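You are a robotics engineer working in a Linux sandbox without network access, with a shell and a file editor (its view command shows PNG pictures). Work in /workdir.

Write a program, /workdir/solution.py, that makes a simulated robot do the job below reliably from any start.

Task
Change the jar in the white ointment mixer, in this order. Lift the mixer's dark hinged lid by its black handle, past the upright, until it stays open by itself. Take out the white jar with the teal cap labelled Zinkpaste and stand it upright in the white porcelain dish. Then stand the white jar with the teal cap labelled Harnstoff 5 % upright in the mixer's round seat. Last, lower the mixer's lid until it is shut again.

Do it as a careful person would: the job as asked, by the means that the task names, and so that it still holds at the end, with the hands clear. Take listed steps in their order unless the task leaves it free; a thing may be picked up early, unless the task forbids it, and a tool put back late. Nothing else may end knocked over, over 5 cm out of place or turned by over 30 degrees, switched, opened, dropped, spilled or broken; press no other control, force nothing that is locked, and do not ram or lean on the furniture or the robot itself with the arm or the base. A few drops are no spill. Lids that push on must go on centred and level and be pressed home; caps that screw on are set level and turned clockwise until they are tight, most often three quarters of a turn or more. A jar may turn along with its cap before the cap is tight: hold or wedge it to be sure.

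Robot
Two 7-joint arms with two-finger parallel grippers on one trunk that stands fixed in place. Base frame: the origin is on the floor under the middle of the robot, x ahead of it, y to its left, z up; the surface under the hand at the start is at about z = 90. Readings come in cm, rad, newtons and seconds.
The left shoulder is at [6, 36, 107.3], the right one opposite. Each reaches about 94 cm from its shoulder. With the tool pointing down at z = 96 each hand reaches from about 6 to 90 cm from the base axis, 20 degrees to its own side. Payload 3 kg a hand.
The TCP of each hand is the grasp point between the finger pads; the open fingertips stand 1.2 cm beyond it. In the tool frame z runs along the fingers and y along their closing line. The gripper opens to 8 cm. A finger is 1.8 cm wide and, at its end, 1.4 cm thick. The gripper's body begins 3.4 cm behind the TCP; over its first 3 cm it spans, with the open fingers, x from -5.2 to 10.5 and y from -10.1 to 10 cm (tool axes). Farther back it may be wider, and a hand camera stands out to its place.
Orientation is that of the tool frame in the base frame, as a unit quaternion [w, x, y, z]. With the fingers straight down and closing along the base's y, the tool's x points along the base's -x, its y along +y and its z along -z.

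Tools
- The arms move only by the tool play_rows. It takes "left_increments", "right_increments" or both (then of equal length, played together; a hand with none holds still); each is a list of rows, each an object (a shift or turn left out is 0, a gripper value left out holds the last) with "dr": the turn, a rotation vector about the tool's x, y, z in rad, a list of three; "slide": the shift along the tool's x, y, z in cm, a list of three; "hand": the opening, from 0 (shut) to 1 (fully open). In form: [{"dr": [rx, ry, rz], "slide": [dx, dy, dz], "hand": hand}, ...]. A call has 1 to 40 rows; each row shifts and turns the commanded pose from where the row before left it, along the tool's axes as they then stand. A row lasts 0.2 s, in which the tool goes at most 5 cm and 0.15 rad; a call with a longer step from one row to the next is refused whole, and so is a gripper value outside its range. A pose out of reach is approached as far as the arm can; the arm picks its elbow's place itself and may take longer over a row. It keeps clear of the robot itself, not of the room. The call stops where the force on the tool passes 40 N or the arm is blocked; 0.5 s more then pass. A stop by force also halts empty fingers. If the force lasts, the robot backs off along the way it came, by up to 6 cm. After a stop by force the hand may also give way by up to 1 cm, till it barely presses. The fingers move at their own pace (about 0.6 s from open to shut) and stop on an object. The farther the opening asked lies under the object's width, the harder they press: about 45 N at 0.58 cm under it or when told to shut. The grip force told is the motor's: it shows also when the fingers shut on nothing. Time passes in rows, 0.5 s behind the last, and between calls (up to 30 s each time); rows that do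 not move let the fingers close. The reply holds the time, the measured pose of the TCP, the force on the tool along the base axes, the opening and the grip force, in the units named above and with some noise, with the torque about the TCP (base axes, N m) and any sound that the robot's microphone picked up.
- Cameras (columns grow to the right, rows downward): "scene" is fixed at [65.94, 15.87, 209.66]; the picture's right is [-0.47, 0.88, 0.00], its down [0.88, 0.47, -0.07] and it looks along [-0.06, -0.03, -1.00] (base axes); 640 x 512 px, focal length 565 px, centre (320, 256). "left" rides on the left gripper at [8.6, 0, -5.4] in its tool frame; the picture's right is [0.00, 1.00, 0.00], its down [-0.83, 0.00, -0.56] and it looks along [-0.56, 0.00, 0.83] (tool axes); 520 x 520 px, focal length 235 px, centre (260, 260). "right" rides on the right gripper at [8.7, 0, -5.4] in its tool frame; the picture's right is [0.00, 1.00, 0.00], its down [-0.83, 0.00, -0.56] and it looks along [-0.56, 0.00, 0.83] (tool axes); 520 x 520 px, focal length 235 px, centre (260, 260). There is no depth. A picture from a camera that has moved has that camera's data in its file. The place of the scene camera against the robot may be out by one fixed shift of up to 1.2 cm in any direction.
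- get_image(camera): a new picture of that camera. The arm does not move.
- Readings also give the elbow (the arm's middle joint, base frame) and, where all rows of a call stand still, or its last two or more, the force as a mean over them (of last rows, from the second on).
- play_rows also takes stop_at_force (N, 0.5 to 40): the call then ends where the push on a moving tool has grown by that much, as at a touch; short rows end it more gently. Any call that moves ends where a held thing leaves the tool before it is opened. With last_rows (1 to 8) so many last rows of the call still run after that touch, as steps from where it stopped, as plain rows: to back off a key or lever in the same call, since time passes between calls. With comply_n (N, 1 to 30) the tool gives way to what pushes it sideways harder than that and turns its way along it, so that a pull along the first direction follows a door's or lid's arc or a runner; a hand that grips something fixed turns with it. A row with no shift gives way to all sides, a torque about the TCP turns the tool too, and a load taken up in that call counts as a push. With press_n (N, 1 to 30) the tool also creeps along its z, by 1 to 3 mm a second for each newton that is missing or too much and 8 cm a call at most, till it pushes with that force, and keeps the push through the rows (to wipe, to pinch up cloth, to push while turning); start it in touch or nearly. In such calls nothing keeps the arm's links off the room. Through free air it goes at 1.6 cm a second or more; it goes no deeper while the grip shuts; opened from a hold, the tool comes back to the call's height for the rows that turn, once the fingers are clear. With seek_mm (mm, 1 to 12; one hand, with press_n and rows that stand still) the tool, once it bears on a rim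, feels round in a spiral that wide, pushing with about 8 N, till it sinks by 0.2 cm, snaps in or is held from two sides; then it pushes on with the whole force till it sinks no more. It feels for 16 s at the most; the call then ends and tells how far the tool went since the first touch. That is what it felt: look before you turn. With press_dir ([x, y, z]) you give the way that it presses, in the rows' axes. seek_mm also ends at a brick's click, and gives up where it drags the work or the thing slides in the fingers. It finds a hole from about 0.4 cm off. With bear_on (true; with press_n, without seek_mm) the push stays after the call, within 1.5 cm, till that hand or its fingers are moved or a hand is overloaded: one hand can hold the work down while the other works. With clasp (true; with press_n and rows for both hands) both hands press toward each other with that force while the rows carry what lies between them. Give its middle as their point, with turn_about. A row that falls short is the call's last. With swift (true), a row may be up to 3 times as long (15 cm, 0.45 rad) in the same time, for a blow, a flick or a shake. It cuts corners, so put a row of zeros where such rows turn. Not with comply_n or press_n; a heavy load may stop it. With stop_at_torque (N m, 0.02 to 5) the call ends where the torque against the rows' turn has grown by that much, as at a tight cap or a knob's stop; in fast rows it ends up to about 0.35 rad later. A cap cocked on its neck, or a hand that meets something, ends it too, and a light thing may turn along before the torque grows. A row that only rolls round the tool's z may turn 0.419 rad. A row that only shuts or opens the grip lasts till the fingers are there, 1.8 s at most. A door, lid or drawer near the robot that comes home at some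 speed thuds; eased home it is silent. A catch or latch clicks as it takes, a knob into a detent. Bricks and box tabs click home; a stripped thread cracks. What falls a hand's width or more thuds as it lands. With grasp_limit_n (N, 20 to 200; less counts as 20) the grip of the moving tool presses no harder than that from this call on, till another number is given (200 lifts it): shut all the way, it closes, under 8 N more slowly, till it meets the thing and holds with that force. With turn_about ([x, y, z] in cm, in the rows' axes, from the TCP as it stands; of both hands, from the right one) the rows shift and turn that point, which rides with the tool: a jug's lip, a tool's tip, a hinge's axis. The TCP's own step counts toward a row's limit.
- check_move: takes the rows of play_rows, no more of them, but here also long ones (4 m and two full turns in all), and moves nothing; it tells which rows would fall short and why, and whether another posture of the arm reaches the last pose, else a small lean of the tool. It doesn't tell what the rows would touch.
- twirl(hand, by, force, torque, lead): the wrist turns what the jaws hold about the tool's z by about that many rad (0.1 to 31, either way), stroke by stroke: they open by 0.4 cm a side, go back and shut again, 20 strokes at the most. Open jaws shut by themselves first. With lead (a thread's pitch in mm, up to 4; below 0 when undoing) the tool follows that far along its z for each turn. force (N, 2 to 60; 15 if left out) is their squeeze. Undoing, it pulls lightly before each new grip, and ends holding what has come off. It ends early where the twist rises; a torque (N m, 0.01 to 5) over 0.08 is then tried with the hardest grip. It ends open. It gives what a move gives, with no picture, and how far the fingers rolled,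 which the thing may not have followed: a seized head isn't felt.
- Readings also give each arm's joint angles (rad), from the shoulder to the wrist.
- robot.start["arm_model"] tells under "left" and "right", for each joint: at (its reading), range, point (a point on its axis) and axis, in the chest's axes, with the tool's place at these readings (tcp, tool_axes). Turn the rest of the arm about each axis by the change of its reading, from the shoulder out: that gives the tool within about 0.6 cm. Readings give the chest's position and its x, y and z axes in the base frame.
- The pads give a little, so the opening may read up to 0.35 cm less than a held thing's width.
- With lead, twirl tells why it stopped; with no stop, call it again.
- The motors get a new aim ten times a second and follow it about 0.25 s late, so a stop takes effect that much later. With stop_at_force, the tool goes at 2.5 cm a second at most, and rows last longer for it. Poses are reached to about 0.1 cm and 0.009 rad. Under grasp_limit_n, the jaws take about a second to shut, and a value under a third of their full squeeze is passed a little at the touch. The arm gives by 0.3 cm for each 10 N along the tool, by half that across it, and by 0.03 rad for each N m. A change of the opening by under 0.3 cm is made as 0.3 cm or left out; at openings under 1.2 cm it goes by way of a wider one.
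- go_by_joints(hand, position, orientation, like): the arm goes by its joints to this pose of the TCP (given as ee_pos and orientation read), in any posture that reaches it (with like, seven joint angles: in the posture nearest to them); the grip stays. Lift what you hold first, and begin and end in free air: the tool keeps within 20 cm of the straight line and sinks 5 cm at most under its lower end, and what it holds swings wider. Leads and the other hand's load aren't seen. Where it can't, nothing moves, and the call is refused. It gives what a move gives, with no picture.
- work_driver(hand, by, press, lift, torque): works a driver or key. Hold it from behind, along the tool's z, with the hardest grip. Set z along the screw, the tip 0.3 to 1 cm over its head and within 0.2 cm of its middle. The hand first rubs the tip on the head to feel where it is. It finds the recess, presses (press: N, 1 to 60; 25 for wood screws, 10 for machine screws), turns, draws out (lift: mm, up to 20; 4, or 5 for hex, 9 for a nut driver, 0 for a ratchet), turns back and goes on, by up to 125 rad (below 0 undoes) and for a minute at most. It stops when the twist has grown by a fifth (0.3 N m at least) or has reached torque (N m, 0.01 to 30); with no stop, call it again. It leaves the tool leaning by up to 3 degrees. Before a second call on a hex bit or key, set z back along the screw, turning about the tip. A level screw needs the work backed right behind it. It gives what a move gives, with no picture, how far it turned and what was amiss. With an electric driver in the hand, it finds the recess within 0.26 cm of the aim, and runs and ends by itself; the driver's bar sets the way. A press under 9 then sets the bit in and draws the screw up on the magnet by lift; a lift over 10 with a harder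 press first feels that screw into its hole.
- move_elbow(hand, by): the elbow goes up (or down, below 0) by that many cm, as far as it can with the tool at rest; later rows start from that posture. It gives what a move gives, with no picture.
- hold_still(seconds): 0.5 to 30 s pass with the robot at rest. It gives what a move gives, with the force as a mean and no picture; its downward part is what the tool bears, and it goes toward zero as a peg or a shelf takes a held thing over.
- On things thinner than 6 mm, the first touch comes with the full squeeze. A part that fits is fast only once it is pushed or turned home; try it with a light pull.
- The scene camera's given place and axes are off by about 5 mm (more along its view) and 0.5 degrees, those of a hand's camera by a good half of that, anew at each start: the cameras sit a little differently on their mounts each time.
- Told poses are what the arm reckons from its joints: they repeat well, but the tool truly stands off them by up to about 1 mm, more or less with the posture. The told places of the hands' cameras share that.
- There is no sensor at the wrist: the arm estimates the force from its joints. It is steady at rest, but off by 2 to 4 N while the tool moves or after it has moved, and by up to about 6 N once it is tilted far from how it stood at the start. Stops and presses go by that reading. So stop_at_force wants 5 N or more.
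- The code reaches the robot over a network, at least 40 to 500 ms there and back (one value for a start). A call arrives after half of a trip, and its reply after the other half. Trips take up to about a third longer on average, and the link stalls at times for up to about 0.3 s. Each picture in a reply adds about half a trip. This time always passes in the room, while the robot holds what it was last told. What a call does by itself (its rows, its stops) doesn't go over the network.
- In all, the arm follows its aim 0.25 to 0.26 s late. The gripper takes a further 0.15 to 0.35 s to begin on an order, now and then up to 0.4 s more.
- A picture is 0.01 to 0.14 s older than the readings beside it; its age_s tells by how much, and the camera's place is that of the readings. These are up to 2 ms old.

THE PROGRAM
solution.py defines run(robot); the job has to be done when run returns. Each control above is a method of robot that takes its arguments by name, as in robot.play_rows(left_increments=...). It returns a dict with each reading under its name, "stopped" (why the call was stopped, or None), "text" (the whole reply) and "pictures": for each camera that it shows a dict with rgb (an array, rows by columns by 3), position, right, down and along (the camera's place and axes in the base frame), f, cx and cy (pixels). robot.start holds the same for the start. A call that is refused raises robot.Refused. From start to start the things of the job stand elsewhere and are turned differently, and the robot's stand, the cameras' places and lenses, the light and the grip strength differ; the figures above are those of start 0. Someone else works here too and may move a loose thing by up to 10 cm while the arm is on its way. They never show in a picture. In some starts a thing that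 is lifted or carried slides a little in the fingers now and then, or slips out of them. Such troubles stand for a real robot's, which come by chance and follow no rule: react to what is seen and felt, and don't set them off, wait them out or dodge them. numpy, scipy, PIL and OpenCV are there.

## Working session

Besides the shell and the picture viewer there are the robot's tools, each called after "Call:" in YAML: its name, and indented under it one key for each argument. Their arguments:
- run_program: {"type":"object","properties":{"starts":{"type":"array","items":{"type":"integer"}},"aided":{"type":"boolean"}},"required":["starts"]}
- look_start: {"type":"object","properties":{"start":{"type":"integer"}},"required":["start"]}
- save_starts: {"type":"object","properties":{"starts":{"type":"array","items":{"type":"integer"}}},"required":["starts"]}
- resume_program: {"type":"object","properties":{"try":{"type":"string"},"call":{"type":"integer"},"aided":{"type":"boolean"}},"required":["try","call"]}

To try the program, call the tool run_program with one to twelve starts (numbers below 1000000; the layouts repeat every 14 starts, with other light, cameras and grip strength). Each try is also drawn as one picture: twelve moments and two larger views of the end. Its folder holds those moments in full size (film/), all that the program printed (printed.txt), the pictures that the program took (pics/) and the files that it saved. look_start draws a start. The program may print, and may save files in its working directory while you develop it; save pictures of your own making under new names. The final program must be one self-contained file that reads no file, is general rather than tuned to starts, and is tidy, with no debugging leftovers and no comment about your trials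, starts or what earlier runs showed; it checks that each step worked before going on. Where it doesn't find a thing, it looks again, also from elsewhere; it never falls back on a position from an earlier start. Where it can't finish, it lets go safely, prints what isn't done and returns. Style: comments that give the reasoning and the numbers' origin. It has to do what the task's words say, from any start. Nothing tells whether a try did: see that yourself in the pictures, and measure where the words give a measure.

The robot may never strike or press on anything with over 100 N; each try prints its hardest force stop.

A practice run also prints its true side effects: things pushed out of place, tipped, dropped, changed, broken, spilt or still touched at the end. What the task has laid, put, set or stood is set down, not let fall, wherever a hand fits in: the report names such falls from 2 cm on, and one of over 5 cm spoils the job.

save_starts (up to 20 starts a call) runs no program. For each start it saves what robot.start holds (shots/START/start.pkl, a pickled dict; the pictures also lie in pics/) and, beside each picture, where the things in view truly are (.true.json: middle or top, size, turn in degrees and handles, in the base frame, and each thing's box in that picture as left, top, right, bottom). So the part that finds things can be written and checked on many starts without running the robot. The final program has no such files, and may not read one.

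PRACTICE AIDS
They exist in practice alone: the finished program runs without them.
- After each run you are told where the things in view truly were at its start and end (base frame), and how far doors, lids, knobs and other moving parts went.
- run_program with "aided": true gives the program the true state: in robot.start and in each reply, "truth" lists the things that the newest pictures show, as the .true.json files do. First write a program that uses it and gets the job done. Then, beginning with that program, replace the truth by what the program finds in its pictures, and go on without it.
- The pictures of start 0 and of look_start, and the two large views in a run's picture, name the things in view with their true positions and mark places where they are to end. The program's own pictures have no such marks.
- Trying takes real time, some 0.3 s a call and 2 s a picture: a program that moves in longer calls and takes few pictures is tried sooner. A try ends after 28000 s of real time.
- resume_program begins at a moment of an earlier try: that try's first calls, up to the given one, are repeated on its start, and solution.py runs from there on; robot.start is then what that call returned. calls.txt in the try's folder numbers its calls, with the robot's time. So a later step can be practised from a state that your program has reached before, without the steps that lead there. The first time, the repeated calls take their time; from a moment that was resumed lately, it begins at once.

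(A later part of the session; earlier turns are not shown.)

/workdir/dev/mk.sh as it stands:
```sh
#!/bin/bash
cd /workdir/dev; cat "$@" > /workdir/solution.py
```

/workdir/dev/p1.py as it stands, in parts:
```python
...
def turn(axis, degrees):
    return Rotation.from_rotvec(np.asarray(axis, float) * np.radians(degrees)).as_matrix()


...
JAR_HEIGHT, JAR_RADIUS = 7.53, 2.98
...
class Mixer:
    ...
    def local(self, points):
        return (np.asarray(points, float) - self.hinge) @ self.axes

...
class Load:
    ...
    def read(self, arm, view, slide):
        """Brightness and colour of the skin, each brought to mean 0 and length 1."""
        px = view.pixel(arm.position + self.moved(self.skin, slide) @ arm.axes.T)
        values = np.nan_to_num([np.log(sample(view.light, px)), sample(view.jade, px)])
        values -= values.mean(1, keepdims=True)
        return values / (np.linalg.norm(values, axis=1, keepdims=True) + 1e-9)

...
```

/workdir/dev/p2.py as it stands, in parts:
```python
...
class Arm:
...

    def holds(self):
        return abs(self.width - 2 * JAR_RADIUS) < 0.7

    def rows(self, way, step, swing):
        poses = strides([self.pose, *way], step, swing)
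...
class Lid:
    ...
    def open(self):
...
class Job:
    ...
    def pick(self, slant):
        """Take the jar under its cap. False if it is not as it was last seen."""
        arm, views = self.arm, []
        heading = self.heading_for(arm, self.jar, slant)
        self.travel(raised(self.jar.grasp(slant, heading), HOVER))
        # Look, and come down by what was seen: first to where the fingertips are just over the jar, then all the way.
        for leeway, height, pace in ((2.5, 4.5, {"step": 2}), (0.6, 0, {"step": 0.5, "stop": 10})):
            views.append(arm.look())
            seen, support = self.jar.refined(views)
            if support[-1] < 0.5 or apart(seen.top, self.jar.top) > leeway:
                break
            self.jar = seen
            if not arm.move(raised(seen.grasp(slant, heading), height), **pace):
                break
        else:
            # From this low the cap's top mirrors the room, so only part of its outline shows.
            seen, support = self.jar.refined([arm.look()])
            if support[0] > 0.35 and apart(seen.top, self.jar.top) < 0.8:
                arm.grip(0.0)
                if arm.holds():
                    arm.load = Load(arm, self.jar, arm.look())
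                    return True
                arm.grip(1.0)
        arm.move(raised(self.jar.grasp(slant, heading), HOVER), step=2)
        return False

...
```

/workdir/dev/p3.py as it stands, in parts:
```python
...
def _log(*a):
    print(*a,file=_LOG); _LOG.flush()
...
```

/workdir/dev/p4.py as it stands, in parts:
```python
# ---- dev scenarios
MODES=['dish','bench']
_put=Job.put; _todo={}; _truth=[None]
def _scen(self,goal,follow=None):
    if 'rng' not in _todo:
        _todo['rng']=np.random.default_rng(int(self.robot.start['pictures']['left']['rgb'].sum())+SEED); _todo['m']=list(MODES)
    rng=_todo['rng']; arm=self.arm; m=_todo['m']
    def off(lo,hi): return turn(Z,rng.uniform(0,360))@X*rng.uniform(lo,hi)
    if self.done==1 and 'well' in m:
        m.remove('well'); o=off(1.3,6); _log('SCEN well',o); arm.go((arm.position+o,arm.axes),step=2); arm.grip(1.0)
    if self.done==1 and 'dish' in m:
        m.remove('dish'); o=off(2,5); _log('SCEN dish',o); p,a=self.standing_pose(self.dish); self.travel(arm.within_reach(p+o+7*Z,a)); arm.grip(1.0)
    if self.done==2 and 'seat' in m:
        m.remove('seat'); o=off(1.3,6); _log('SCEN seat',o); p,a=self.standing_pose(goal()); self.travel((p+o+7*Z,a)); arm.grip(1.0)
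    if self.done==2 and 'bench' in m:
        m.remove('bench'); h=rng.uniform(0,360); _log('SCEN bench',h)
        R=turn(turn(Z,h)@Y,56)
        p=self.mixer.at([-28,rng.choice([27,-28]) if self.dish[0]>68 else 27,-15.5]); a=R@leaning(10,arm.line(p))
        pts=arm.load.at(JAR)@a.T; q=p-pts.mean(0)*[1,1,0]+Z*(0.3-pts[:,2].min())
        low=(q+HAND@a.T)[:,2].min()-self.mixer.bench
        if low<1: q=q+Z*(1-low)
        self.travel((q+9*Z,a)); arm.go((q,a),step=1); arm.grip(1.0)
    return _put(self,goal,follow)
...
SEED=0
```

View /workdir/runs/023_start5/film.png

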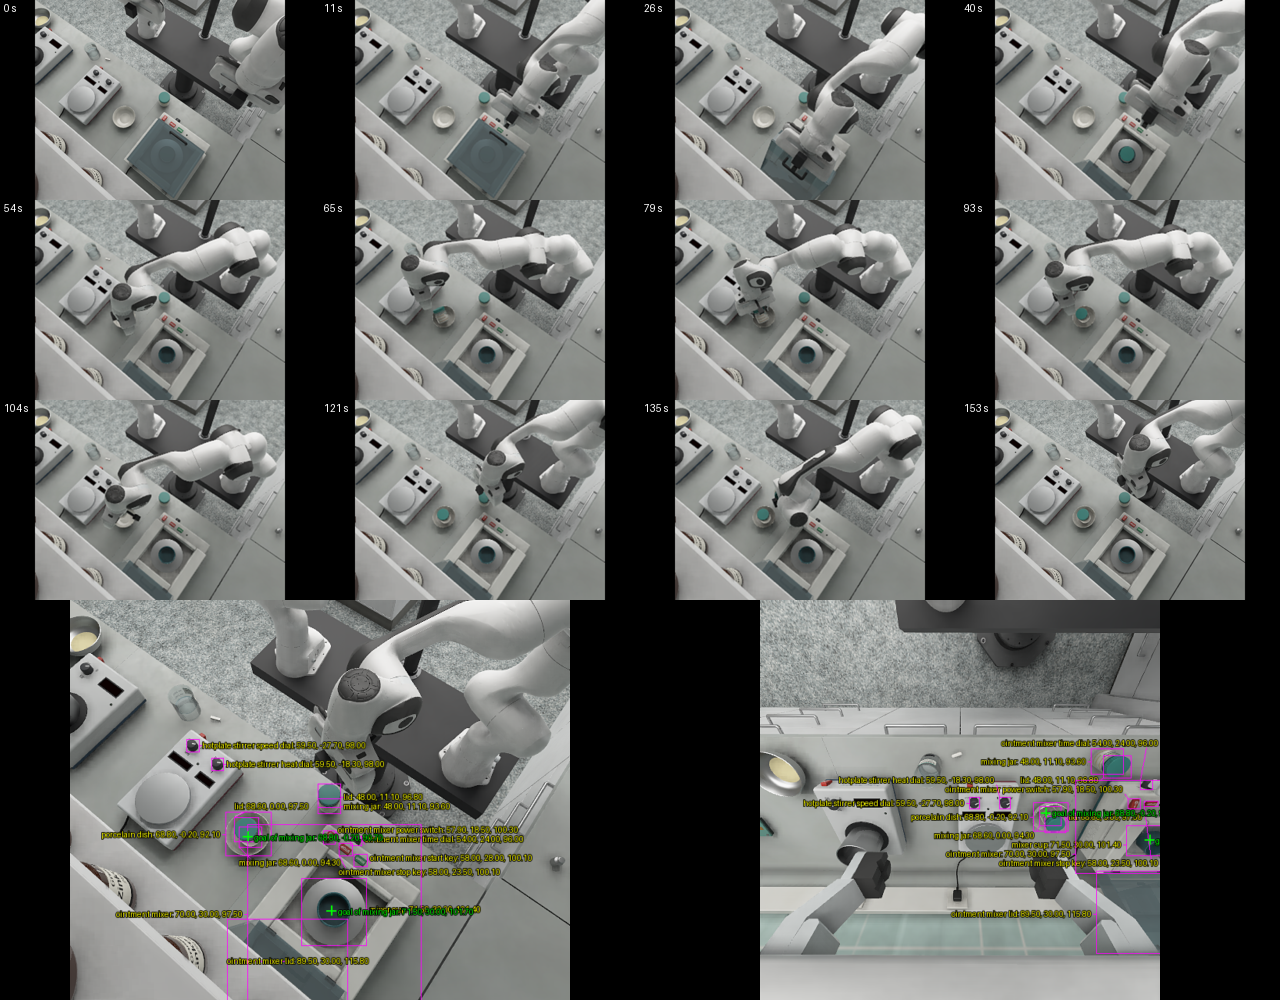

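```bash
cd /workdir/dev; grep -n "SCEN dish" ../runs/023_start5/log.txt; awk '/SCEN dish/{f=1} f{print; n++} n>62{exit}' ../runs/023_start5/log.txt | cut -c1-200
```

```text
36:SCEN dish [1.82 2.47 0.  ]
SCEN dish [1.82 2.47 0.  ]
    t54 l [ 70.31   2.65 102.89] w 5.78 F [0.9, 0.0, -1.0] q6 0.941 
    t55 l [ 70.34   2.67 102.91] w 7.94 F [0.6, -0.1, -1.1] q6 0.944 
DROPPED
    t56 l [ 70.34   2.68 102.9 ] w 7.94 F [0.5, -0.1, -1.0] q6 0.944 
    t58 l [ 70.34   2.65 111.85] w 7.94 F [2.4, 0.8, -2.2] q6 1.148 
carry (left 10 . .) -> False 
    t60 l [ 74.46  -0.22 104.99] w 7.94 F [1.4, 0.1, -1.9] q6 1.288 
    t62 l [ 64.87  -2.24 104.98] w 7.94 F [0.8, 0.0, -0.4] q6 1.093 
    t65 l [ 66.85 -12.03 104.91] w 7.94 F [0.3, 0.0, -0.1] q6 1.29 
make_out 0.9814660463774342 [ 67.52  -4.49  96.74  53.92 -27.39] 60.47821324935732
make_out_jar ([68.15 -4.44 94.97]) -> [ 67.52  -4.49  96.74  53.92 -27.39] 
find_jar () -> None [ 67.52  -4.49  96.74  53.92 -27.39]
TRUTH lean 60 dir -117  err top 0.13 axis 0.5
reaches (([ 65.28 -10.79 113.97] R) ([ 65.28 -10.79 113.97] R) ([ 67.47  -2.47 113.97] R) ([ 67.47  -2.47 113.97] R) ([ 67.47  -2.47 104.8 ] R) ([68.34 -2.85 95.85] R) ([ 68.34  -2.85 113.97] R) ([ 68
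plan_stopover ([68.59  0.12 90.68]) -> ([53.47 -3.96 89.97] left 25) 
    t68 l [ 65.82  -8.44 113.92] w 7.94 F [0.8, 0.9, -1.1] q6 1.784 
    t73 l [ 67.43  -2.44 104.87] w 7.94 F [1.7, -0.1, 0.0] q6 1.433 
cap [ 67.52  -4.49  96.74  53.92 -27.39] -> ([ 67.53  -4.53  96.7   54.23 -28.2 ] [1.])
    t74 l [ 67.91  -2.69 100.2 ] w 7.94 F [1.5, -0.7, 0.4] q6 1.363 
cap [ 67.53  -4.53  96.7   54.23 -28.2 ] -> ([ 67.54  -4.54  96.66  53.92 -28.04] [1.   0.97])
    t77 l [68.4  -2.89 95.86] w 7.94 F [1.1, 0.3, 1.0] q6 1.292 
cap [ 67.54  -4.54  96.66  53.92 -28.04] -> ([ 67.55  -4.54  96.62  54.75 -27.87] [0.78])
    t79 l [68.4  -2.87 95.84] w 5.97 F [1.1, 0.3, 1.0] q6 1.29 
pick (25) -> True 
    t80 l [ 67.67  -2.53 102.9 ] w 1.44 F [1.1, 0.5, -1.2] q6 1.379 stopped in row 3 (left hand): the held thing left the tool; the commanded pose is now the measured one
DROPPED
    t82 l [ 67.64  -2.53 102.95] w 8.02 F [1.3, 0.5, -0.6] q6 1.379 
    t84 l [ 66.69  -2.05 111.9 ] w 8.02 F [1.0, -1.3, -2.3] q6 1.518 
carry (left 25 .) -> False 
    t88 l [ 75.05   3.09 104.92] w 8.02 F [0.1, 0.2, -0.3] q6 1.25 
    t90 l [ 65.57   0.67 104.92] w 8.02 F [0.2, -0.1, -1.6] q6 1.068 
    t93 l [ 67.93  -8.91 105.01] w 8.02 F [0.6, 1.1, 0.1] q6 1.243 
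make_out 0.9579005955186969 [68.75 -0.91 98.15  0.12  0.36] 0.3775678570342173
make_out_jar ([68.96 -1.37 94.97]) -> [68.75 -0.91 98.15  0.    0.  ] 
find_jar () -> None [68.75 -0.91 98.15  0.    0.  ]
TRUTH lean 0 dir 0  err top 0.12 axis 0.0
    t97 l [ 68.83  -0.86 104.76] w 8.02 F [0.2, -0.2, -0.6] q6 1.086 
cap [68.75 -0.91 98.15  0.    0.  ] -> ([68.74 -0.96 98.16  0.    0.  ] [0.88])
    t98 l [ 68.68  -0.96 100.25] w 8.02 F [-0.2, 0.3, 0.5] q6 0.99 
cap [68.74 -0.96 98.16  0.    0.  ] -> ([68.74 -0.97 98.15  0.    0.  ] [0.88 0.9 ])
    t101 l [68.77 -0.93 95.72] w 8.02 F [0.2, 0.6, 0.9] q6 0.916 
cap [68.74 -0.97 98.15  0.    0.  ] -> ([68.73 -0.93 98.16  0.    0.  ] [0.85])
    t103 l [68.8  -0.9  95.72] w 5.93 F [0.7, 0.6, 0.8] q6 0.915 
pick (10) -> True 
    t104 l [ 68.78  -0.84 102.78] w 5.93 F [0.5, 0.5, -3.0] q6 1.058 
follow  -> None 0.04 [-0.05  0.01  0.05]
    t108 l [ 68.52   0.13 104.88] w 5.93 F [0.7, 1.2, -0.5] q6 0.965 
follow  -> None 0.08 [-0.01 -0.02  0.03]
follow_dish (.) -> True 
    t109 l [ 68.52  -0.15 100.33] w 5.93 F [0.0, 1.2, -0.9] q6 0.88 
follow  -> None 0.08 [-0.06 -0.01 -0.02]
follow_dish (.) -> True 
    t114 l [68.56 -0.1  95.74] w 5.93 F [1.5, 0.4, -0.2] q6 0.805 stopped in row 18 (left hand): TOUCH
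touch_down ([68.56 -0.07 95.71] R) -> True 
follow  -> None 0.06 [-0.02  0.02  0.04]
follow_dish (.) -> True 
    t115 l [68.56 -0.1  95.74] w 8.02 F [1.3, 0.2, -0.5] q6 0.805 
    t117 l [ 68.56  -0.08 104.74] w 8.02 F [1.0, -0.5, -2.4] q6 0.99 
put (. .) -> True 
carry (left 10 . .) -> True 
    t118 l [ 68.62  -0.18 104.63] w 8.02 F [0.9, -0.1, -1.7] q6 0.99 
cap [68.64 -0.15 98.14  0.    0.  ] -> ([68.6  -0.07 98.14  0.    0.  ] [1.])
```

```bash
cd /workdir/dev; awk '/SCEN dish/{f=1} f{print; n++} n>42{exit}' ../runs/023_start8/log.txt | cut -c1-200; ls ../runs/023_start6/pics | tail -8; cat ut.py t2.py t6.py
```

```text
SCEN dish [0.71 3.26 0.  ]
    t63 l [ 85.12   4.94 103.55] w 5.87 F [1.3, -1.5, 0.9] q6 0.681 
    t65 l [ 85.12   4.97 103.5 ] w 7.99 F [0.8, -0.2, 0.5] q6 0.681 
DROPPED
    t66 l [ 85.12   4.97 103.49] w 7.99 F [0.8, -0.4, 0.5] q6 0.681 
    t68 l [ 85.1    4.98 112.44] w 7.99 F [1.6, 0.0, -0.1] q6 0.887 
carry (left 30 . .) -> False 
    t70 l [ 79.16   6.51 104.93] w 7.99 F [0.5, -1.4, 0.6] q6 1.344 
    t73 l [ 76.41   1.22 105.08] w 7.99 F [0.7, -0.6, 1.4] q6 1.342 
    t76 l [ 73.82  -4.25 104.89] w 7.99 F [0.7, 0.7, 0.8] q6 1.347 
make_out 0.6962628701993303 [85.31 -3.03 96.88 58.82 -2.44] 58.87201709102848
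make_out_jar ([85.84 -3.48 94.99]) -> [85.31 -3.03 96.88 58.82 -2.44] 
find_jar () -> None [85.31 -3.03 96.88 58.82 -2.44]
TRUTH lean 59 dir -92  err top 0.11 axis 0.3
    t81 l [ 36.09  31.88 138.19] w 7.99 F [0.9, -0.4, 2.0] q6 1.925 
reaches (([ 35.95 -32.04 137.99] R) ([ 35.95 -32.04 137.99] R) ([ 81.51  -2.34 113.99] R) ([ 81.51  -2.34 113.99] R) ([ 82.42  -1.94 104.62] R) ([85.32 -1.45 96.11] R) ([ 81.65  -3.04 113.99] R) ([ 81
plan_stopover ([84.48  1.54 90.69]) -> ([63.41  0.01 89.99] right 35) 
    t86 r [ 82.64  -2.36 104.61] w 7.99 F [-0.4, 2.4, -2.3] q6 0.96 
    t87 r [ 82.41  -1.88 104.57] w 7.99 F [-0.6, 0.3, -0.3] q6 0.958 
cap [85.31 -3.03 96.88 58.82 -2.44] -> ([85.14 -2.96 96.99 58.87 -2.58] [1.])
    t89 r [ 83.6   -1.65 100.54] w 7.99 F [-0.7, 1.9, -1.5] q6 0.941 
cap [85.14 -2.96 96.99 58.87 -2.58] -> ([85.21 -3.   96.84 58.95 -2.32] [0.98 0.95])
    t92 r [85.12 -1.48 96.25] w 7.99 F [0.3, 1.2, 0.5] q6 0.949 stopped in row 10 (right hand): TOUCH
    t94 r [ 82.32  -1.87 104.47] w 7.99 F [-1.3, 1.3, -1.3] q6 0.956 
pick (35) -> False 
carry (right 35 .) -> False 
    t99 r [ 73.88   3.8  105.14] w 7.99 F [0.0, 0.7, -1.0] q6 1.318 
    t102 r [ 76.84  -1.43 104.84] w 7.99 F [0.2, 0.3, -1.9] q6 1.354 
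    t105 r [ 78.98  -7.03 105.11] w 7.99 F [-0.6, 1.0, 0.7] q6 1.33 
make_out 0.9846971618287209 [84.89  3.08 98.36  2.17  1.47] 2.619395147417063
make_out_jar ([85.85  2.97 94.99]) -> [84.89  3.08 98.36  0.    0.  ] 
find_jar () -> None [84.89  3.08 98.36  0.    0.  ]
TRUTH lean 3 dir -45  err top 0.11 axis 2.5
    t110 r [ 35.86 -31.71 137.85] w 7.99 F [-0.3, 0.7, -1.3] q6 1.923 
    t111 r [ 36.05 -31.96 138.06] w 7.99 F [-0.1, 0.9, -1.2] q6 1.936 
    t115 l [ 84.64   3.14 105.33] w 7.99 F [0.3, -1.1, 0.7] q6 0.733 
cap [84.89  3.08 98.36  0.    0.  ] -> ([84.91  3.05 98.29  0.    0.  ] [0.97])
    t117 l [ 84.76   3.15 100.84] w 7.99 F [-0.1, 1.9, 1.8] q6 0.649 
cap [84.91  3.05 98.29  0.    0.  ] -> ([84.93  3.04 98.28  0.    0.  ] [0.97 0.72])
    t120 l [84.84  3.12 96.48] w 7.99 F [0.1, 0.8, 1.8] q6 0.576 
cap [84.93  3.04 98.28  0.    0.  ] -> ([84.9   3.05 98.36  0.    0.  ] [0.62])
    t122 l [84.84  3.13 96.44] w 5.9 F [0.3, 0.7, 1.3] q6 0.576 
pick (30) -> True 
040_left.json
040_left.png
043_left.json
043_left.png
045_left.json
045_left.png
048_left.json
048_left.png
import numpy as np, json, cv2
from PIL import Image, ImageDraw
def load(path):
    path=path.replace('.png','')
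    d=json.load(open(path+'.json'))
    for k in ('position','right','down','along'): d[k]=np.array(d[k],float)
    d['rgb']=np.array(Image.open(path+'.png').convert('RGB'))
    return d
def ray(p,u,v):
    d=p['along']+p['right']*(u-p['cx'])/p['f']+p['down']*(v-p['cy'])/p['f']; return d/np.linalg.norm(d)
def hit(p,u,v,ax,val):
    d=ray(p,u,v); return p['position']+d*(val-p['position'][ax])/d[ax]
def proj(p,X):
    d=np.asarray(X,float)-p['position']; z=d@p['along']
    return np.stack([p['cx']+p['f']*(d@p['right'])/z,p['cy']+p['f']*(d@p['down'])/z],-1)
def tri(obs):
    A=np.zeros((3,3));b=np.zeros(3)
    for p,u,v in obs:
        d=ray(p,u,v);M=np.eye(3)-np.outer(d,d);A+=M;b+=M@p['position']
    return np.linalg.solve(A,b)
def zoom(p,box,k=4,grid=10):
    im=Image.fromarray(p['rgb'] if isinstance(p,dict) else p).crop(box).resize(((box[2]-box[0])*k,(box[3]-box[1])*k),Image.BICUBIC)
    d=ImageDraw.Draw(im)
    if grid:
        for x in range((box[0]//grid+1)*grid,box[2],grid):
            d.line([((x-box[0])*k,0),((x-box[0])*k,6)],fill='yellow')
            if x%(2*grid)==0: d.text(((x-box[0])*k-8,8),str(x),fill='yellow')
        for y in range((box[1]//grid+1)*grid,box[3],grid):
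            d.line([(0,(y-box[1])*k),(6,(y-box[1])*k)],fill='yellow')
            if y%(2*grid)==0: d.text((8,(y-box[1])*k-5),str(y),fill='yellow')
    return im
def sheet(ims,cols,out):
    ims=[Image.fromarray(i) if isinstance(i,np.ndarray) else i for i in ims]
    w=max(i.width for i in ims); h=max(i.height for i in ims)
    im=Image.new('RGB',(w*cols,h*((len(ims)+cols-1)//cols)))
    for j,x in enumerate(ims): im.paste(x,((j%cols)*w,(j//cols)*h))
    im.save(out)
import pickle,glob
def shot(i):
    d=pickle.load(open(f'/workdir/shots/{i}/start.pkl','rb'))
    T={}
    for c in ('scene','left','right'):
        for t in json.load(open(f'/workdir/shots/{i}/pics/000_{c}.true.json'))['things']: T.setdefault(t['name'],t)
    return d,T
def drawfit(outs,x,box=None,k=3):
    v=outs[0].view
    if box is None:
        P=np.vstack([o.view.pixel(o.body(x)) for o in outs if o.view is v]); lo=P.min(0)-15; hi=P.max(0)+15
        box=(int(max(lo[0],0)),int(max(lo[1],0)),int(min(hi[0],v.rgb.shape[1])),int(min(hi[1],v.rgb.shape[0])))
        k=max(1,int(500/max(box[2]-box[0],box[3]-box[1])))
    im=zoom(v.rgb,box,k,0); d=ImageDraw.Draw(im)
    for o in outs:
        if o.view is not v: continue
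        m=o.points(x); r=o.residual(x)
        for q,w,s,rr in zip(m,o.weight,o.seen,r):
            a,b=(q+0.5-box[:2])*k
            d.ellipse([a-1,b-1,a+1,b+1],fill='blue' if not s else 'lime' if w>0.5 and abs(rr)<1.5 else 'red')
    return im
import sys; sys.path.insert(0,'/workdir/dev')
from ut import *
import p1
from p1 import *
np.set_printoptions(precision=2,suppress=True,linewidth=200)
def toolpose(p):
    R=np.column_stack([p['right'],p['down'],p['along']])@CAMERA_AXES.T
    u,_,v=np.linalg.svd(R); R=u@v
    return p['position']-R@CAMERA_AT,R
def views(run,cam='left'):
    fs=sorted(glob.glob(f'/workdir/runs/{run}/pics/*_{cam}.png')); p=load(fs[0]); g=white_gains(p['rgb']); m=find_mount(p,g)
    V={}
    for f in fs:
        p=load(f); v=View(p,g,m); v.rgb=p['rgb']; v.tcp,v.tool=toolpose(p); V[int(f.split('/')[-1][:3])]=v
    return V
if __name__=='__main__':
    V=views('014_start54')
    print({k:np.round(v.tcp[2],1) for k,v in V.items()})
    K=list(V)
    sheet([zoom(V[K[i]].rgb,(130,120,390,440),2,0) for i in (7,8,9,10,16,17,18,19)],4,'/workdir/pics/a.png')
from t2 import *
import time
def show(vs,jar):
    ims=[]
    for v in vs:
        c=v.pixel(jar.at([0,0,-3])).astype(int); r=int(7*v.f/np.linalg.norm(v.eye-jar.top)); k=max(1,round(200/r))
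        b=(c[0]-r,c[1]-r,c[0]+r,c[1]+r); im=zoom(v.rgb,b,k,0); d=ImageDraw.Draw(im)
        for lv,col in (((2.98,-0.1),'red'),((2.9,-2),'yellow'),((2.9,-7.5),'blue')):
            q=(v.pixel(jar.at(rings(lv)))+0.5-b[:2])*k
            for p in q: d.ellipse([p[0]-1,p[1]-1,p[0]+1,p[1]+1],fill=col)
        ims.append(im.resize((400,400)))
    return ims
if __name__=='__main__':
    ims=[]
    for run,ks,near,mid,cap in (('015_start58',(37,42,44,47),(71,26,106),(71.4,25.8,106.4),(71.2,27.2,109.2)),('015_start63',(38,43,48,50),(66,21,106),(65.4,20.1,104.6),(65.4,23,105.9))):
        V=views(run); vs=[V[k] for k in ks]; t=time.time()
        jar=make_out_jar(vs,np.array(near,float)); print(time.time()-t)
        up=unit(np.array(cap)-mid); print('true top',np.array(cap)+0.75*up,'up',up,'est',jar.top,jar.axes[:,2],np.degrees(np.arccos(up@jar.axes[:,2])))
        ims+=show(vs,jar)
    sheet(ims,4,'/workdir/pics/a.png')
```

```bash
cd /workdir; ls runs/023_start7; sed -n 18,50p runs/023_start7/calls.txt | cut -c1-150; sed -n 36,58p runs/023_start5/calls.txt | cut -c1-150; grep -n -B6 -A6 "left the tool" runs/018_start74/log.txt | cut -c1-180; grep refined runs/023_start7/log.txt runs/023_start5/log.txt
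```

```text
calls.txt
film
film.png
log.txt
pics
printed.txt
solution.py
18 44.2 s play_rows
19 44.4 s get_image
20 45.7 s play_rows
21 45.9 s get_image
22 48.6 s play_rows
23 48.8 s get_image
24 51.4 s play_rows
25 51.6 s get_image
26 53.0 s play_rows
27 54.6 s play_rows
28 56.3 s play_rows
29 56.4 s get_image
30 57.9 s play_rows
31 58.1 s get_image
32 59.4 s play_rows
33 59.6 s get_image
34 61.7 s play_rows
35 61.9 s get_image
36 64.2 s play_rows
37 64.3 s get_image
38 66.4 s play_rows
39 66.6 s get_image
40 69.3 s play_rows
41 69.4 s get_image
42 71.5 s play_rows
43 71.7 s get_image
44 73.0 s play_rows
45 73.2 s get_image
46 77.6 s play_rows
47 79.2 s play_rows
48 80.1 s play_rows
49 81.7 s play_rows
50 81.9 s get_image
36 62.2 s get_image
37 64.8 s play_rows
38 64.9 s get_image
39 65.3 s get_image
40 65.5 s get_image
41 65.7 s check_move
42 67.7 s play_rows
43 72.7 s play_rows
44 72.8 s get_image
45 74.0 s play_rows
46 74.1 s get_image
47 76.6 s play_rows
48 76.7 s get_image
49 78.8 s play_rows
50 78.9 s get_image
51 80.5 s play_rows
52 82.0 s play_rows
53 83.6 s play_rows
54 83.7 s get_image
55 87.8 s play_rows
56 87.9 s get_image
57 90.5 s play_rows
58 90.5 s get_image
34-fit_cap ([ 71.59  29.99 109.34]) -> ([ 71.57  30.01 109.38] 1.00) 
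35-    t51 l [ 71.6   29.99 107.19] w 7.94 F [-0.1, 0.9, 1.4] q6 0.794 
36-fit_cap ([ 71.57  30.01 109.38]) -> ([ 71.49  29.99 109.43] 0.91) 
37-cap_is_at (left [ 71.57  30.01 109.38]) -> True 
38-    t53 l [ 71.6   29.98 107.15] w 5.86 F [-0.2, 1.2, 0.5] q6 0.794 
39-pick (left old 15) -> True 
40:    t55 l [ 71.35  27.9  113.86] w 0.0 F [-1.4, 2.2, 0.0] q6 0.955 stopped in row 4 (left hand): the held thing left the tool; the commanded pose is now the measured one
41-    t57 l [ 71.35  27.9  113.86] w 7.97 F [-1.3, 2.4, 0.0] q6 0.955 
42-    t59 l [ 71.35  27.89 122.81] w 7.97 F [-0.7, 1.0, -3.3] q6 1.182 
43-put (left old . .) -> True 
44-fit_cap ([67.53  1.34 98.33] 0.50) -> ([67.53  1.34 98.33] 0.00) 
45-stands_at (left old [67.53  1.34 90.8 ] 1.50) -> False 
46-fit_cap ([ 70.61  30.02 109.32]) -> ([ 71.75  29.97 109.35] 0.93) 
runs/023_start7/log.txt:refined  -> ([ 83.55  24.83 105.4    0.06] [1.  0.9 1.  1.  1. ]) 
runs/023_start7/log.txt:refined  -> ([ 83.65  24.81 105.41  -0.09] [1.   0.86 1.   0.97 1.  ]) 
runs/023_start7/log.txt:refined  -> ([ 83.52  24.89 105.44  -0.16] [1.   0.88 1.   1.   0.99]) 
runs/023_start7/log.txt:refined  -> ([ 83.48  24.89 105.51  -0.19] [0.99 0.86 1.   1.   1.  ]) 
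runs/023_start7/log.txt:refined  -> ([ 83.48  24.87 105.47  -0.31] [1.   0.88 1.   1.   1.  ]) 
runs/023_start5/log.txt:refined  -> ([ 83.53  30.09 105.44  -0.03] [1.   0.92 1.   1.   1.  ]) 
runs/023_start5/log.txt:refined  -> ([ 83.58  30.16 105.42   0.02] [0.9  0.87 0.97 0.97 1.  ]) 
runs/023_start5/log.txt:refined  -> ([ 83.56  30.04 105.44  -0.07] [0.99 0.88 1.   1.   1.  ]) 
runs/023_start5/log.txt:refined  -> ([ 83.53  30.   105.46  -0.16] [1.   0.88 1.   1.   1.  ]) 
runs/023_start5/log.txt:refined  -> ([ 83.51  30.01 105.47  -0.07] [0.99 0.88 1.   1.   1.  ]) 
```

```bash
cd /workdir; cat > solution.py <<'E'
def run(robot):
    robot.hold_still(seconds=1)
E
```

```text
(no output)
```

Call:
resume_program:
  try: "023_start7"
  call: 28

```text
start 7: the program ran to its end; ended at 58 s after 1 calls; force stops 0; side effects: none; picture: runs/024_start7/film.png
truly, at the start (base frame, cm): ointment mixer lid middle [72.3, 25.0, 109.6], turned to -0.0 degrees (shut 0.0, open 100.0); catch dish top [61.2, -0.5, 90.7], turned -66.0 degrees; mixing jar middle [48.0, 6.0, 93.6], turned -90.0 degrees
truly, at the end (base frame, cm): ointment mixer lid middle [89.5, 25.0, 115.8], turned to 100.0 degrees (shut 0.0, open 100.0); mixing jar middle [71.5, 25.0, 105.4], turned -88.0 degrees; catch dish top [61.2, -0.5, 90.7], turned -66.0 degrees; mixing jar middle [48.0, 6.0, 93.6], turned -90.0 degrees; mixer cup seat top [71.5, 25.0, 101.7], turned -90.0 degrees; lid middle [71.5, 25.0, 108.6], turned -88.0 degrees; mixer cup middle [71.5, 25.0, 101.4], turned to 0.0 degrees (shut 0.0, open 360.0); ointment mixer middle [70.0, 25.0, 97.5], turned -90.0 degrees; ointment mixer start key middle [58.0, 23.0, 100.1], slid to -0.0 (shut 0.0, open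 0.2); ointment mixer stop key middle [58.0, 18.5, 100.1], slid to -0.0 (shut 0.0, open 0.2); ointment mixer power switch middle [57.9, 13.5, 100.3], turned to -12.0 degrees (shut -12.0, open 12.0); zinc oxide jar middle [91.6, 15.0, 148.3], turned -97.0 degrees; ointment mixer time dial middle [54.0, 19.0, 96.0], turned to 0.0 degrees (shut 0.0, open 180.0); ointment mixer plug middle [102.8, 9.0, 104.0], turned -90.0 degrees; lid middle [48.0, 6.0, 96.8], turned -90.0 degrees; ointment mixer cord middle [95.6, 11.5, 92.6]
truly, parts that move: ointment mixer lid turns from 0 (shut) to 100 (open) degrees: -0 at the start, -0 to 100 on the way, 100 at the end; ointment mixer stop key slides from 0 (shut) to 2 (open) mm: -0 at the start, -0 to -0 on the way, -0 at the end; ointment mixer start key slides from 0 (shut) to 2 (open) mm: -0 at the start, -0 to -0 on the way, -0 at the end; ointment mixer power switch turns from -12 (shut) to 12 (open) degrees: -12 at the start, -12 to -12 on the way, -12 at the end; ointment mixer time dial turns from 0 (shut) to 180 (open) degrees: 0 at the start, 0 to 0 on the way, 0 at the end; making bench first unit first drawer slides from 0 (shut) to 430 (open) mm: 0 at the start, 0 to 0 on the way, 0 at the end; mixer cup turns from 0 (shut) to 360 (open) degrees: 0 at the start, 0 to 0 on the way, 0 at the end
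```

Call:
resume_program:
  try: "023_start5"
  call: 38

```text
start 5: the program ran to its end; ended at 67 s after 1 calls; force stops 0; side effects: cream jar tipped; cream jar was dropped, not set down; mixing jar was let fall 6 cm into its place; picture: runs/025_start5/film.png
truly, at the start (base frame, cm): ointment mixer lid middle [72.3, 30.0, 109.6], turned to -0.0 degrees (shut 0.0, open 100.0); catch dish top [68.8, -0.1, 90.7], turned -134.0 degrees; mixing jar middle [48.0, 11.0, 93.6], turned -90.0 degrees; ointment mixer start key middle [58.0, 28.0, 100.1], slid to -0.0 (shut 0.0, open 0.2); ointment mixer stop key middle [58.0, 23.5, 100.1], slid to -0.0 (shut 0.0, open 0.2); lid middle [48.0, 11.0, 96.8], turned -90.0 degrees
truly, at the end (base frame, cm): ointment mixer lid middle [89.5, 30.0, 115.8], turned to 100.0 degrees (shut 0.0, open 100.0); mixing jar middle [69.1, -1.4, 94.9], turned -119.0 degrees; catch dish top [68.7, -0.2, 90.7], turned -133.0 degrees; mixing jar middle [48.0, 11.0, 93.6], turned -90.0 degrees; mixer cup seat top [71.5, 30.0, 101.7], turned -90.0 degrees; lid middle [67.8, -3.9, 96.5], turned -119.0 degrees; hotplate stirrer heat dial middle [59.5, -18.3, 98.0], turned to 0.0 degrees (shut 0.0, open 240.0); hotplate stirrer middle [70.0, -23.0, 94.2], turned -90.0 degrees; porcelain dish middle [68.7, -0.2, 92.1], turned -133.0 degrees; hotplate stirrer speed dial middle [59.5, -27.7, 98.0], turned to 0.0 degrees (shut 0.0, open 240.0); hotplate stirrer power switch middle [55.2, -29.0, 94.4], turned to -12.0 degrees (shut -12.0, open 12.0); lid middle [48.0, 11.0, 96.8], turned -90.0 degrees; ointment mixer power switch middle [57.9, 18.5, 100.3], turned to -12.0 degrees (shut -12.0, open 12.0); stirring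 bar middle [47.0, -33.0, 90.4], turned -70.0 degrees; glass beaker middle [50.0, -41.0, 94.6], turned -90.0 degrees; hotplate stirrer cord middle [95.4, -31.2, 92.6]
truly, parts that move: ointment mixer lid turns from 0 (shut) to 100 (open) degrees: -0 at the start, -0 to 100 on the way, 100 at the end; ointment mixer start key slides from 0 (shut) to 2 (open) mm: -0 at the start, -0 to -0 on the way, -0 at the end; ointment mixer stop key slides from 0 (shut) to 2 (open) mm: -0 at the start, -0 to -0 on the way, -0 at the end; ointment mixer power switch turns from -12 (shut) to 12 (open) degrees: -12 at the start, -12 to -12 on the way, -12 at the end; ointment mixer time dial turns from 0 (shut) to 180 (open) degrees: 0 at the start, 0 to 0 on the way, 0 at the end; making bench first unit first drawer slides from 0 (shut) to 430 (open) mm: 0 at the start, 0 to 0 on the way, 0 at the end; hotplate stirrer heat dial turns from 0 (shut) to 240 (open) degrees: 0 at the start, 0 to 0 on the way, 0 at the end; hotplate stirrer speed dial turns from 0 (shut) to 240 (open) degrees: 0 at the start, 0 to 0 on the way, 0 at the end
```

```bash
cd /workdir/dev; python3 - <<'E'
s=open('p2.py').read()
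s=s.replace('''    def holds(self):
        return abs(self.width - 2 * JAR_RADIUS) < 0.7
''','''    def holds(self):
        """Whether the jaws are kept apart by a jar, be it only by its edge."""
        return JAR_RADIUS < self.width < 2 * JAR_RADIUS + 0.7
''')
s=s.replace('''                if arm.holds():
                    arm.load = Load''','''                if abs(arm.width - 2 * JAR_RADIUS) < 0.7:
                    arm.load = Load''')
open('p2.py','w').write(s)
s=open('p4.py').read()
s=s.replace("h=rng.uniform(0,360); _log('SCEN bench',h)","h=rng.uniform(120,230); _log('SCEN bench',h)").replace("@Y,56)","@Y,75)").replace("rng.choice([27,-28]) if self.dish[0]>68 else 27","27").replace("[-28,27","[-22,27")
s=s.replace("MODES=['dish','bench']","MODES=['bench','moved']")
s+='''
_search=Job.search
def _s(self,views,spot,name):
    p=_search(self,views,spot,name)
    if 'moved' in MODES:
        rng=np.random.default_rng(int(self.robot.start['pictures']['left']['rgb'].sum())+SEED+len(name))
        for _ in range(99):
            o=turn(Z,rng.uniform(0,360))@X*rng.uniform(2,10); l=self.mixer.local(p+o)
            if l[1]<-19 and l[0]>-38: break
        _log('SCEN moved',name,o); p=p+o
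    return p
Job.search=_s
'''
open('p4.py','w').write(s)
E
./mk.sh p1.py p2.py p3.py p4.py; grep -n "bench" p4.py
```

```text
3:MODES=['bench','moved']
16:    if self.done==2 and 'bench' in m:
17:        m.remove('bench'); h=rng.uniform(120,230); _log('SCEN bench',h)
21:        low=(q+HAND@a.T)[:,2].min()-self.mixer.bench
```

Call:
run_program:
  starts: [9,10,11,13]
  aided: true

```text
start 9: the program ran to its end; ended at 124 s after 66 calls; force stops 0; side effects: none; picture: runs/026_start9/film.png
truly, at the start (base frame, cm): ointment mixer lid middle [72.3, 35.0, 109.6], turned to -0.0 degrees (shut 0.0, open 100.0); catch dish top [67.8, 7.7, 90.7], turned -151.0 degrees; mixing jar middle [48.0, 16.0, 93.6], turned -90.0 degrees
truly, at the end (base frame, cm): ointment mixer lid middle [89.5, 35.0, 115.8], turned to 100.0 degrees (shut 0.0, open 100.0); mixing jar middle [67.7, 7.8, 94.3], turned -110.0 degrees; catch dish top [67.8, 7.7, 90.7], turned -151.0 degrees; mixing jar middle [73.4, 58.2, 93.0], turned -105.0 degrees; mixer cup seat top [71.5, 35.0, 101.7], turned -90.0 degrees; mixer cup middle [71.5, 35.0, 101.4], turned to 0.0 degrees (shut 0.0, open 360.0); lid middle [76.5, 57.3, 93.0], turned -105.0 degrees; ointment mixer middle [70.0, 35.0, 97.5], turned -90.0 degrees; ointment mixer start key middle [58.0, 33.0, 100.1], slid to -0.0 (shut 0.0, open 0.2); ointment mixer stop key middle [58.0, 28.5, 100.1], slid to -0.0 (shut 0.0, open 0.2); urea jar middle [91.4, 37.8, 148.3], turned -100.0 degrees; ointment mixer power switch middle [57.9, 23.5, 100.3], turned to -12.0 degrees (shut -12.0, open 12.0); ointment mixer time dial middle [54.0, 29.0, 96.0], turned to 0.0 degrees (shut 0.0, open 180.0); zinc oxide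 jar middle [91.6, 25.0, 148.3], turned -97.0 degrees; ointment mixer cord middle [95.6, 21.5, 92.6]; ointment mixer plug middle [102.8, 19.0, 104.0], turned -90.0 degrees
truly, parts that move: ointment mixer lid turns from 0 (shut) to 100 (open) degrees: -0 at the start, -0 to 100 on the way, 100 at the end; ointment mixer stop key slides from 0 (shut) to 2 (open) mm: -0 at the start, -0 to -0 on the way, -0 at the end; ointment mixer start key slides from 0 (shut) to 2 (open) mm: -0 at the start, -0 to -0 on the way, -0 at the end; ointment mixer power switch turns from -12 (shut) to 12 (open) degrees: -12 at the start, -12 to -12 on the way, -12 at the end; ointment mixer time dial turns from 0 (shut) to 180 (open) degrees: 0 at the start, 0 to 0 on the way, 0 at the end; making bench first unit first drawer slides from 0 (shut) to 430 (open) mm: 0 at the start, 0 to 0 on the way, 0 at the end; mixer cup turns from 0 (shut) to 360 (open) degrees: 0 at the start, 0 to 0 on the way, 0 at the end; hotplate stirrer heat dial turns from 0 (shut) to 240 (open) degrees: 0 at the start, 0 to 0 on the way, 0 at the end
The jar slipped from the fingers.
Stopped: the fingers cannot get at the jar where it is. Not done: stand the Harnstoff jar in the seat; shut the lid.

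start 10: the program ran to its end; ended at 228 s after 119 calls; force stops 0; side effects: none; picture: runs/026_start10/film.png
truly, at the start (base frame, cm): ointment mixer lid middle [77.3, 30.0, 109.6], turned to -0.0 degrees (shut 0.0, open 100.0); catch dish top [65.5, -5.6, 90.7], turned -91.0 degrees; mixing jar middle [53.0, 11.0, 93.6], turned -90.0 degrees; lid middle [53.0, 11.0, 96.8], turned -90.0 degrees
truly, at the end (base frame, cm): ointment mixer lid middle [94.5, 30.0, 115.8], turned to 100.0 degrees (shut 0.0, open 100.0); mixing jar middle [65.4, -5.6, 94.3], turned -120.0 degrees; catch dish top [65.5, -5.6, 90.7], turned -91.0 degrees; mixing jar middle [79.1, 54.5, 93.0], turned -120.0 degrees; mixer cup seat top [76.5, 30.0, 101.7], turned -90.0 degrees; mixer cup middle [76.5, 30.0, 101.4], turned to -0.1 degrees (shut 0.0, open 360.0); lid middle [81.9, 52.9, 93.0], turned -120.0 degrees; ointment mixer middle [75.0, 30.0, 97.5], turned -90.0 degrees; ointment mixer start key middle [63.0, 28.0, 100.1], slid to -0.0 (shut 0.0, open 0.2); ointment mixer stop key middle [63.0, 23.5, 100.1], slid to -0.0 (shut 0.0, open 0.2); ointment mixer power switch middle [62.9, 18.5, 100.3], turned to -12.0 degrees (shut -12.0, open 12.0); ointment mixer time dial middle [59.0, 24.0, 96.0], turned to 0.0 degrees (shut 0.0, open 180.0); ointment mixer cord middle [100.6, 16.5, 92.6]; ointment mixer plug middle [107.8, 14.0, 104.0], turned -90.0 degrees; zinc oxide jar middle [96.6, 20.0, 148.3], turned -97.0 degrees
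truly, parts that move: ointment mixer lid turns from 0 (shut) to 100 (open) degrees: -0 at the start, -0 to 100 on the way, 100 at the end; ointment mixer stop key slides from 0 (shut) to 2 (open) mm: -0 at the start, -0 to -0 on the way, -0 at the end; ointment mixer start key slides from 0 (shut) to 2 (open) mm: -0 at the start, -0 to -0 on the way, -0 at the end; ointment mixer power switch turns from -12 (shut) to 12 (open) degrees: -12 at the start, -12 to -12 on the way, -12 at the end; ointment mixer time dial turns from 0 (shut) to 180 (open) degrees: 0 at the start, 0 to 0 on the way, 0 at the end; making bench first unit first drawer slides from 0 (shut) to 430 (open) mm: 0 at the start, 0 to 0 on the way, 0 at the end; mixer cup turns from 0 (shut) to 360 (open) degrees: -0 at the start, -0.1 to -0 on the way, -0.1 at the end; hotplate stirrer heat dial turns from 0 (shut) to 240 (open) degrees: 0 at the start, 0 to 0 on the way, 0 at the end
The jar slipped from the fingers.
Stopped: the fingers cannot get at the jar where it is. Not done: stand the Harnstoff jar in the seat; shut the lid.

start 11: the program ran to its end; ended at 119 s after 73 calls; force stops 0; side effects: none; picture: runs/026_start11/film.png
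truly, at the start (base frame, cm): ointment mixer lid middle [72.3, 30.0, 109.6], turned to -0.0 degrees (shut 0.0, open 100.0); catch dish top [73.2, 5.1, 90.7], turned -42.0 degrees; mixing jar middle [48.0, 11.0, 93.6], turned -90.0 degrees
truly, at the end (base frame, cm): ointment mixer lid middle [89.5, 30.0, 115.8], turned to 100.0 degrees (shut 0.0, open 100.0); mixing jar middle [73.0, 5.1, 94.3], turned -76.0 degrees; catch dish top [73.2, 5.1, 90.7], turned -42.0 degrees; mixing jar middle [47.9, 11.0, 93.6], turned -93.0 degrees; mixer cup seat top [71.5, 30.0, 101.7], turned -90.0 degrees; lid middle [47.9, 11.0, 96.8], turned -93.0 degrees; ointment mixer power switch middle [57.9, 18.5, 100.3], turned to -12.0 degrees (shut -12.0, open 12.0); ointment mixer stop key middle [58.0, 23.5, 100.1], slid to -0.0 (shut 0.0, open 0.2); ointment mixer time dial middle [54.0, 24.0, 96.0], turned to 0.0 degrees (shut 0.0, open 180.0); ointment mixer start key middle [58.0, 28.0, 100.1], slid to -0.0 (shut 0.0, open 0.2); lid middle [73.0, 5.1, 97.5], turned -76.0 degrees; mixer cup middle [71.5, 30.0, 101.4], turned to 0.0 degrees (shut 0.0, open 360.0); porcelain dish middle [73.2, 5.1, 92.1], turned -42.0 degrees; ointment mixer middle [70.0, 30.0, 97.5], turned -90.0 degrees; hotplate stirrer heat dial middle [59.5, -18.3, 98.0], turned to 0.0 degrees (shut 0.0, open 240.0); hotplate stirrer speed dial middle [59.5, -27.7, 98.0], turned to 0.0 degrees (shut 0.0, open 240.0)
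truly, parts that move: ointment mixer lid turns from 0 (shut) to 100 (open) degrees: -0 at the start, -0 to 100 on the way, 100 at the end; ointment mixer stop key slides from 0 (shut) to 2 (open) mm: -0 at the start, -0 to -0 on the way, -0 at the end; ointment mixer start key slides from 0 (shut) to 2 (open) mm: -0 at the start, -0 to -0 on the way, -0 at the end; ointment mixer power switch turns from -12 (shut) to 12 (open) degrees: -12 at the start, -12 to -12 on the way, -12 at the end; ointment mixer time dial turns from 0 (shut) to 180 (open) degrees: 0 at the start, 0 to 0 on the way, 0 at the end; making bench first unit first drawer slides from 0 (shut) to 430 (open) mm: 0 at the start, 0 to 0 on the way, 0 at the end; mixer cup turns from 0 (shut) to 360 (open) degrees: -0 at the start, -0 to -0 on the way, 0 at the end; hotplate stirrer heat dial turns from 0 (shut) to 240 (open) degrees: 0 at the start, 0 to 0 on the way, 0 at the end
Stopped: the left hand was held up on its way. Not done: stand the Harnstoff jar in the seat; shut the lid.

start 13: the program ran to its end; ended at 151 s after 73 calls; force stops 0; side effects: none; picture: runs/026_start13/film.png
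truly, at the start (base frame, cm): ointment mixer lid middle [72.3, 25.0, 109.6], turned to -0.0 degrees (shut 0.0, open 100.0); catch dish top [70.0, -4.6, 90.7], turned -143.0 degrees; mixing jar middle [48.0, 6.0, 93.6], turned -90.0 degrees; lid middle [48.0, 6.0, 96.8], turned -90.0 degrees; ointment mixer power switch middle [57.9, 13.5, 100.3], turned to -12.0 degrees (shut -12.0, open 12.0)
truly, at the end (base frame, cm): ointment mixer lid middle [89.5, 25.0, 115.8], turned to 100.0 degrees (shut 0.0, open 100.0); mixing jar middle [69.7, -4.6, 94.3], turned -85.0 degrees; catch dish top [70.0, -4.6, 90.7], turned -143.0 degrees; mixing jar middle [47.8, 6.1, 93.6], turned -91.0 degrees; mixer cup seat top [71.5, 25.0, 101.7], turned -90.0 degrees; lid middle [47.8, 6.1, 96.8], turned -91.0 degrees; ointment mixer power switch middle [57.9, 13.5, 100.3], turned to -12.0 degrees (shut -12.0, open 12.0); ointment mixer stop key middle [58.0, 18.5, 100.1], slid to -0.0 (shut 0.0, open 0.2); ointment mixer time dial middle [54.0, 19.0, 96.0], turned to 0.0 degrees (shut 0.0, open 180.0); ointment mixer start key middle [58.0, 23.0, 100.1], slid to -0.0 (shut 0.0, open 0.2); lid middle [69.7, -4.6, 97.5], turned -85.0 degrees; mixer cup middle [71.5, 25.0, 101.4], turned to 0.0 degrees (shut 0.0, open 360.0); porcelain dish middle [70.0, -4.6, 92.1], turned -143.0 degrees; ointment mixer middle [70.0, 25.0, 97.5], turned -90.0 degrees; hotplate stirrer heat dial middle [59.5, -23.3, 98.0], turned to 0.0 degrees (shut 0.0, open 240.0); hotplate stirrer speed dial middle [59.5, -32.7, 98.0], turned to 0.0 degrees (shut 0.0, open 240.0)
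truly, parts that move: ointment mixer lid turns from 0 (shut) to 100 (open) degrees: -0 at the start, -0 to 100 on the way, 100 at the end; ointment mixer power switch turns from -12 (shut) to 12 (open) degrees: -12 at the start, -12 to -12 on the way, -12 at the end; ointment mixer stop key slides from 0 (shut) to 2 (open) mm: -0 at the start, -0 to -0 on the way, -0 at the end; ointment mixer start key slides from 0 (shut) to 2 (open) mm: -0 at the start, -0 to -0 on the way, -0 at the end; ointment mixer time dial turns from 0 (shut) to 180 (open) degrees: 0 at the start, 0 to 0 on the way, 0 at the end; making bench first unit first drawer slides from 0 (shut) to 430 (open) mm: 0 at the start, 0 to 0 on the way, 0 at the end; mixer cup turns from 0 (shut) to 360 (open) degrees: 0 at the start, 0 to 0 on the way, 0 at the end; hotplate stirrer heat dial turns from 0 (shut) to 240 (open) degrees: 0 at the start, 0 to 0 on the way, 0 at the end
Stopped: the left hand was held up on its way. Not done: stand the Harnstoff jar in the seat; shut the lid.
```

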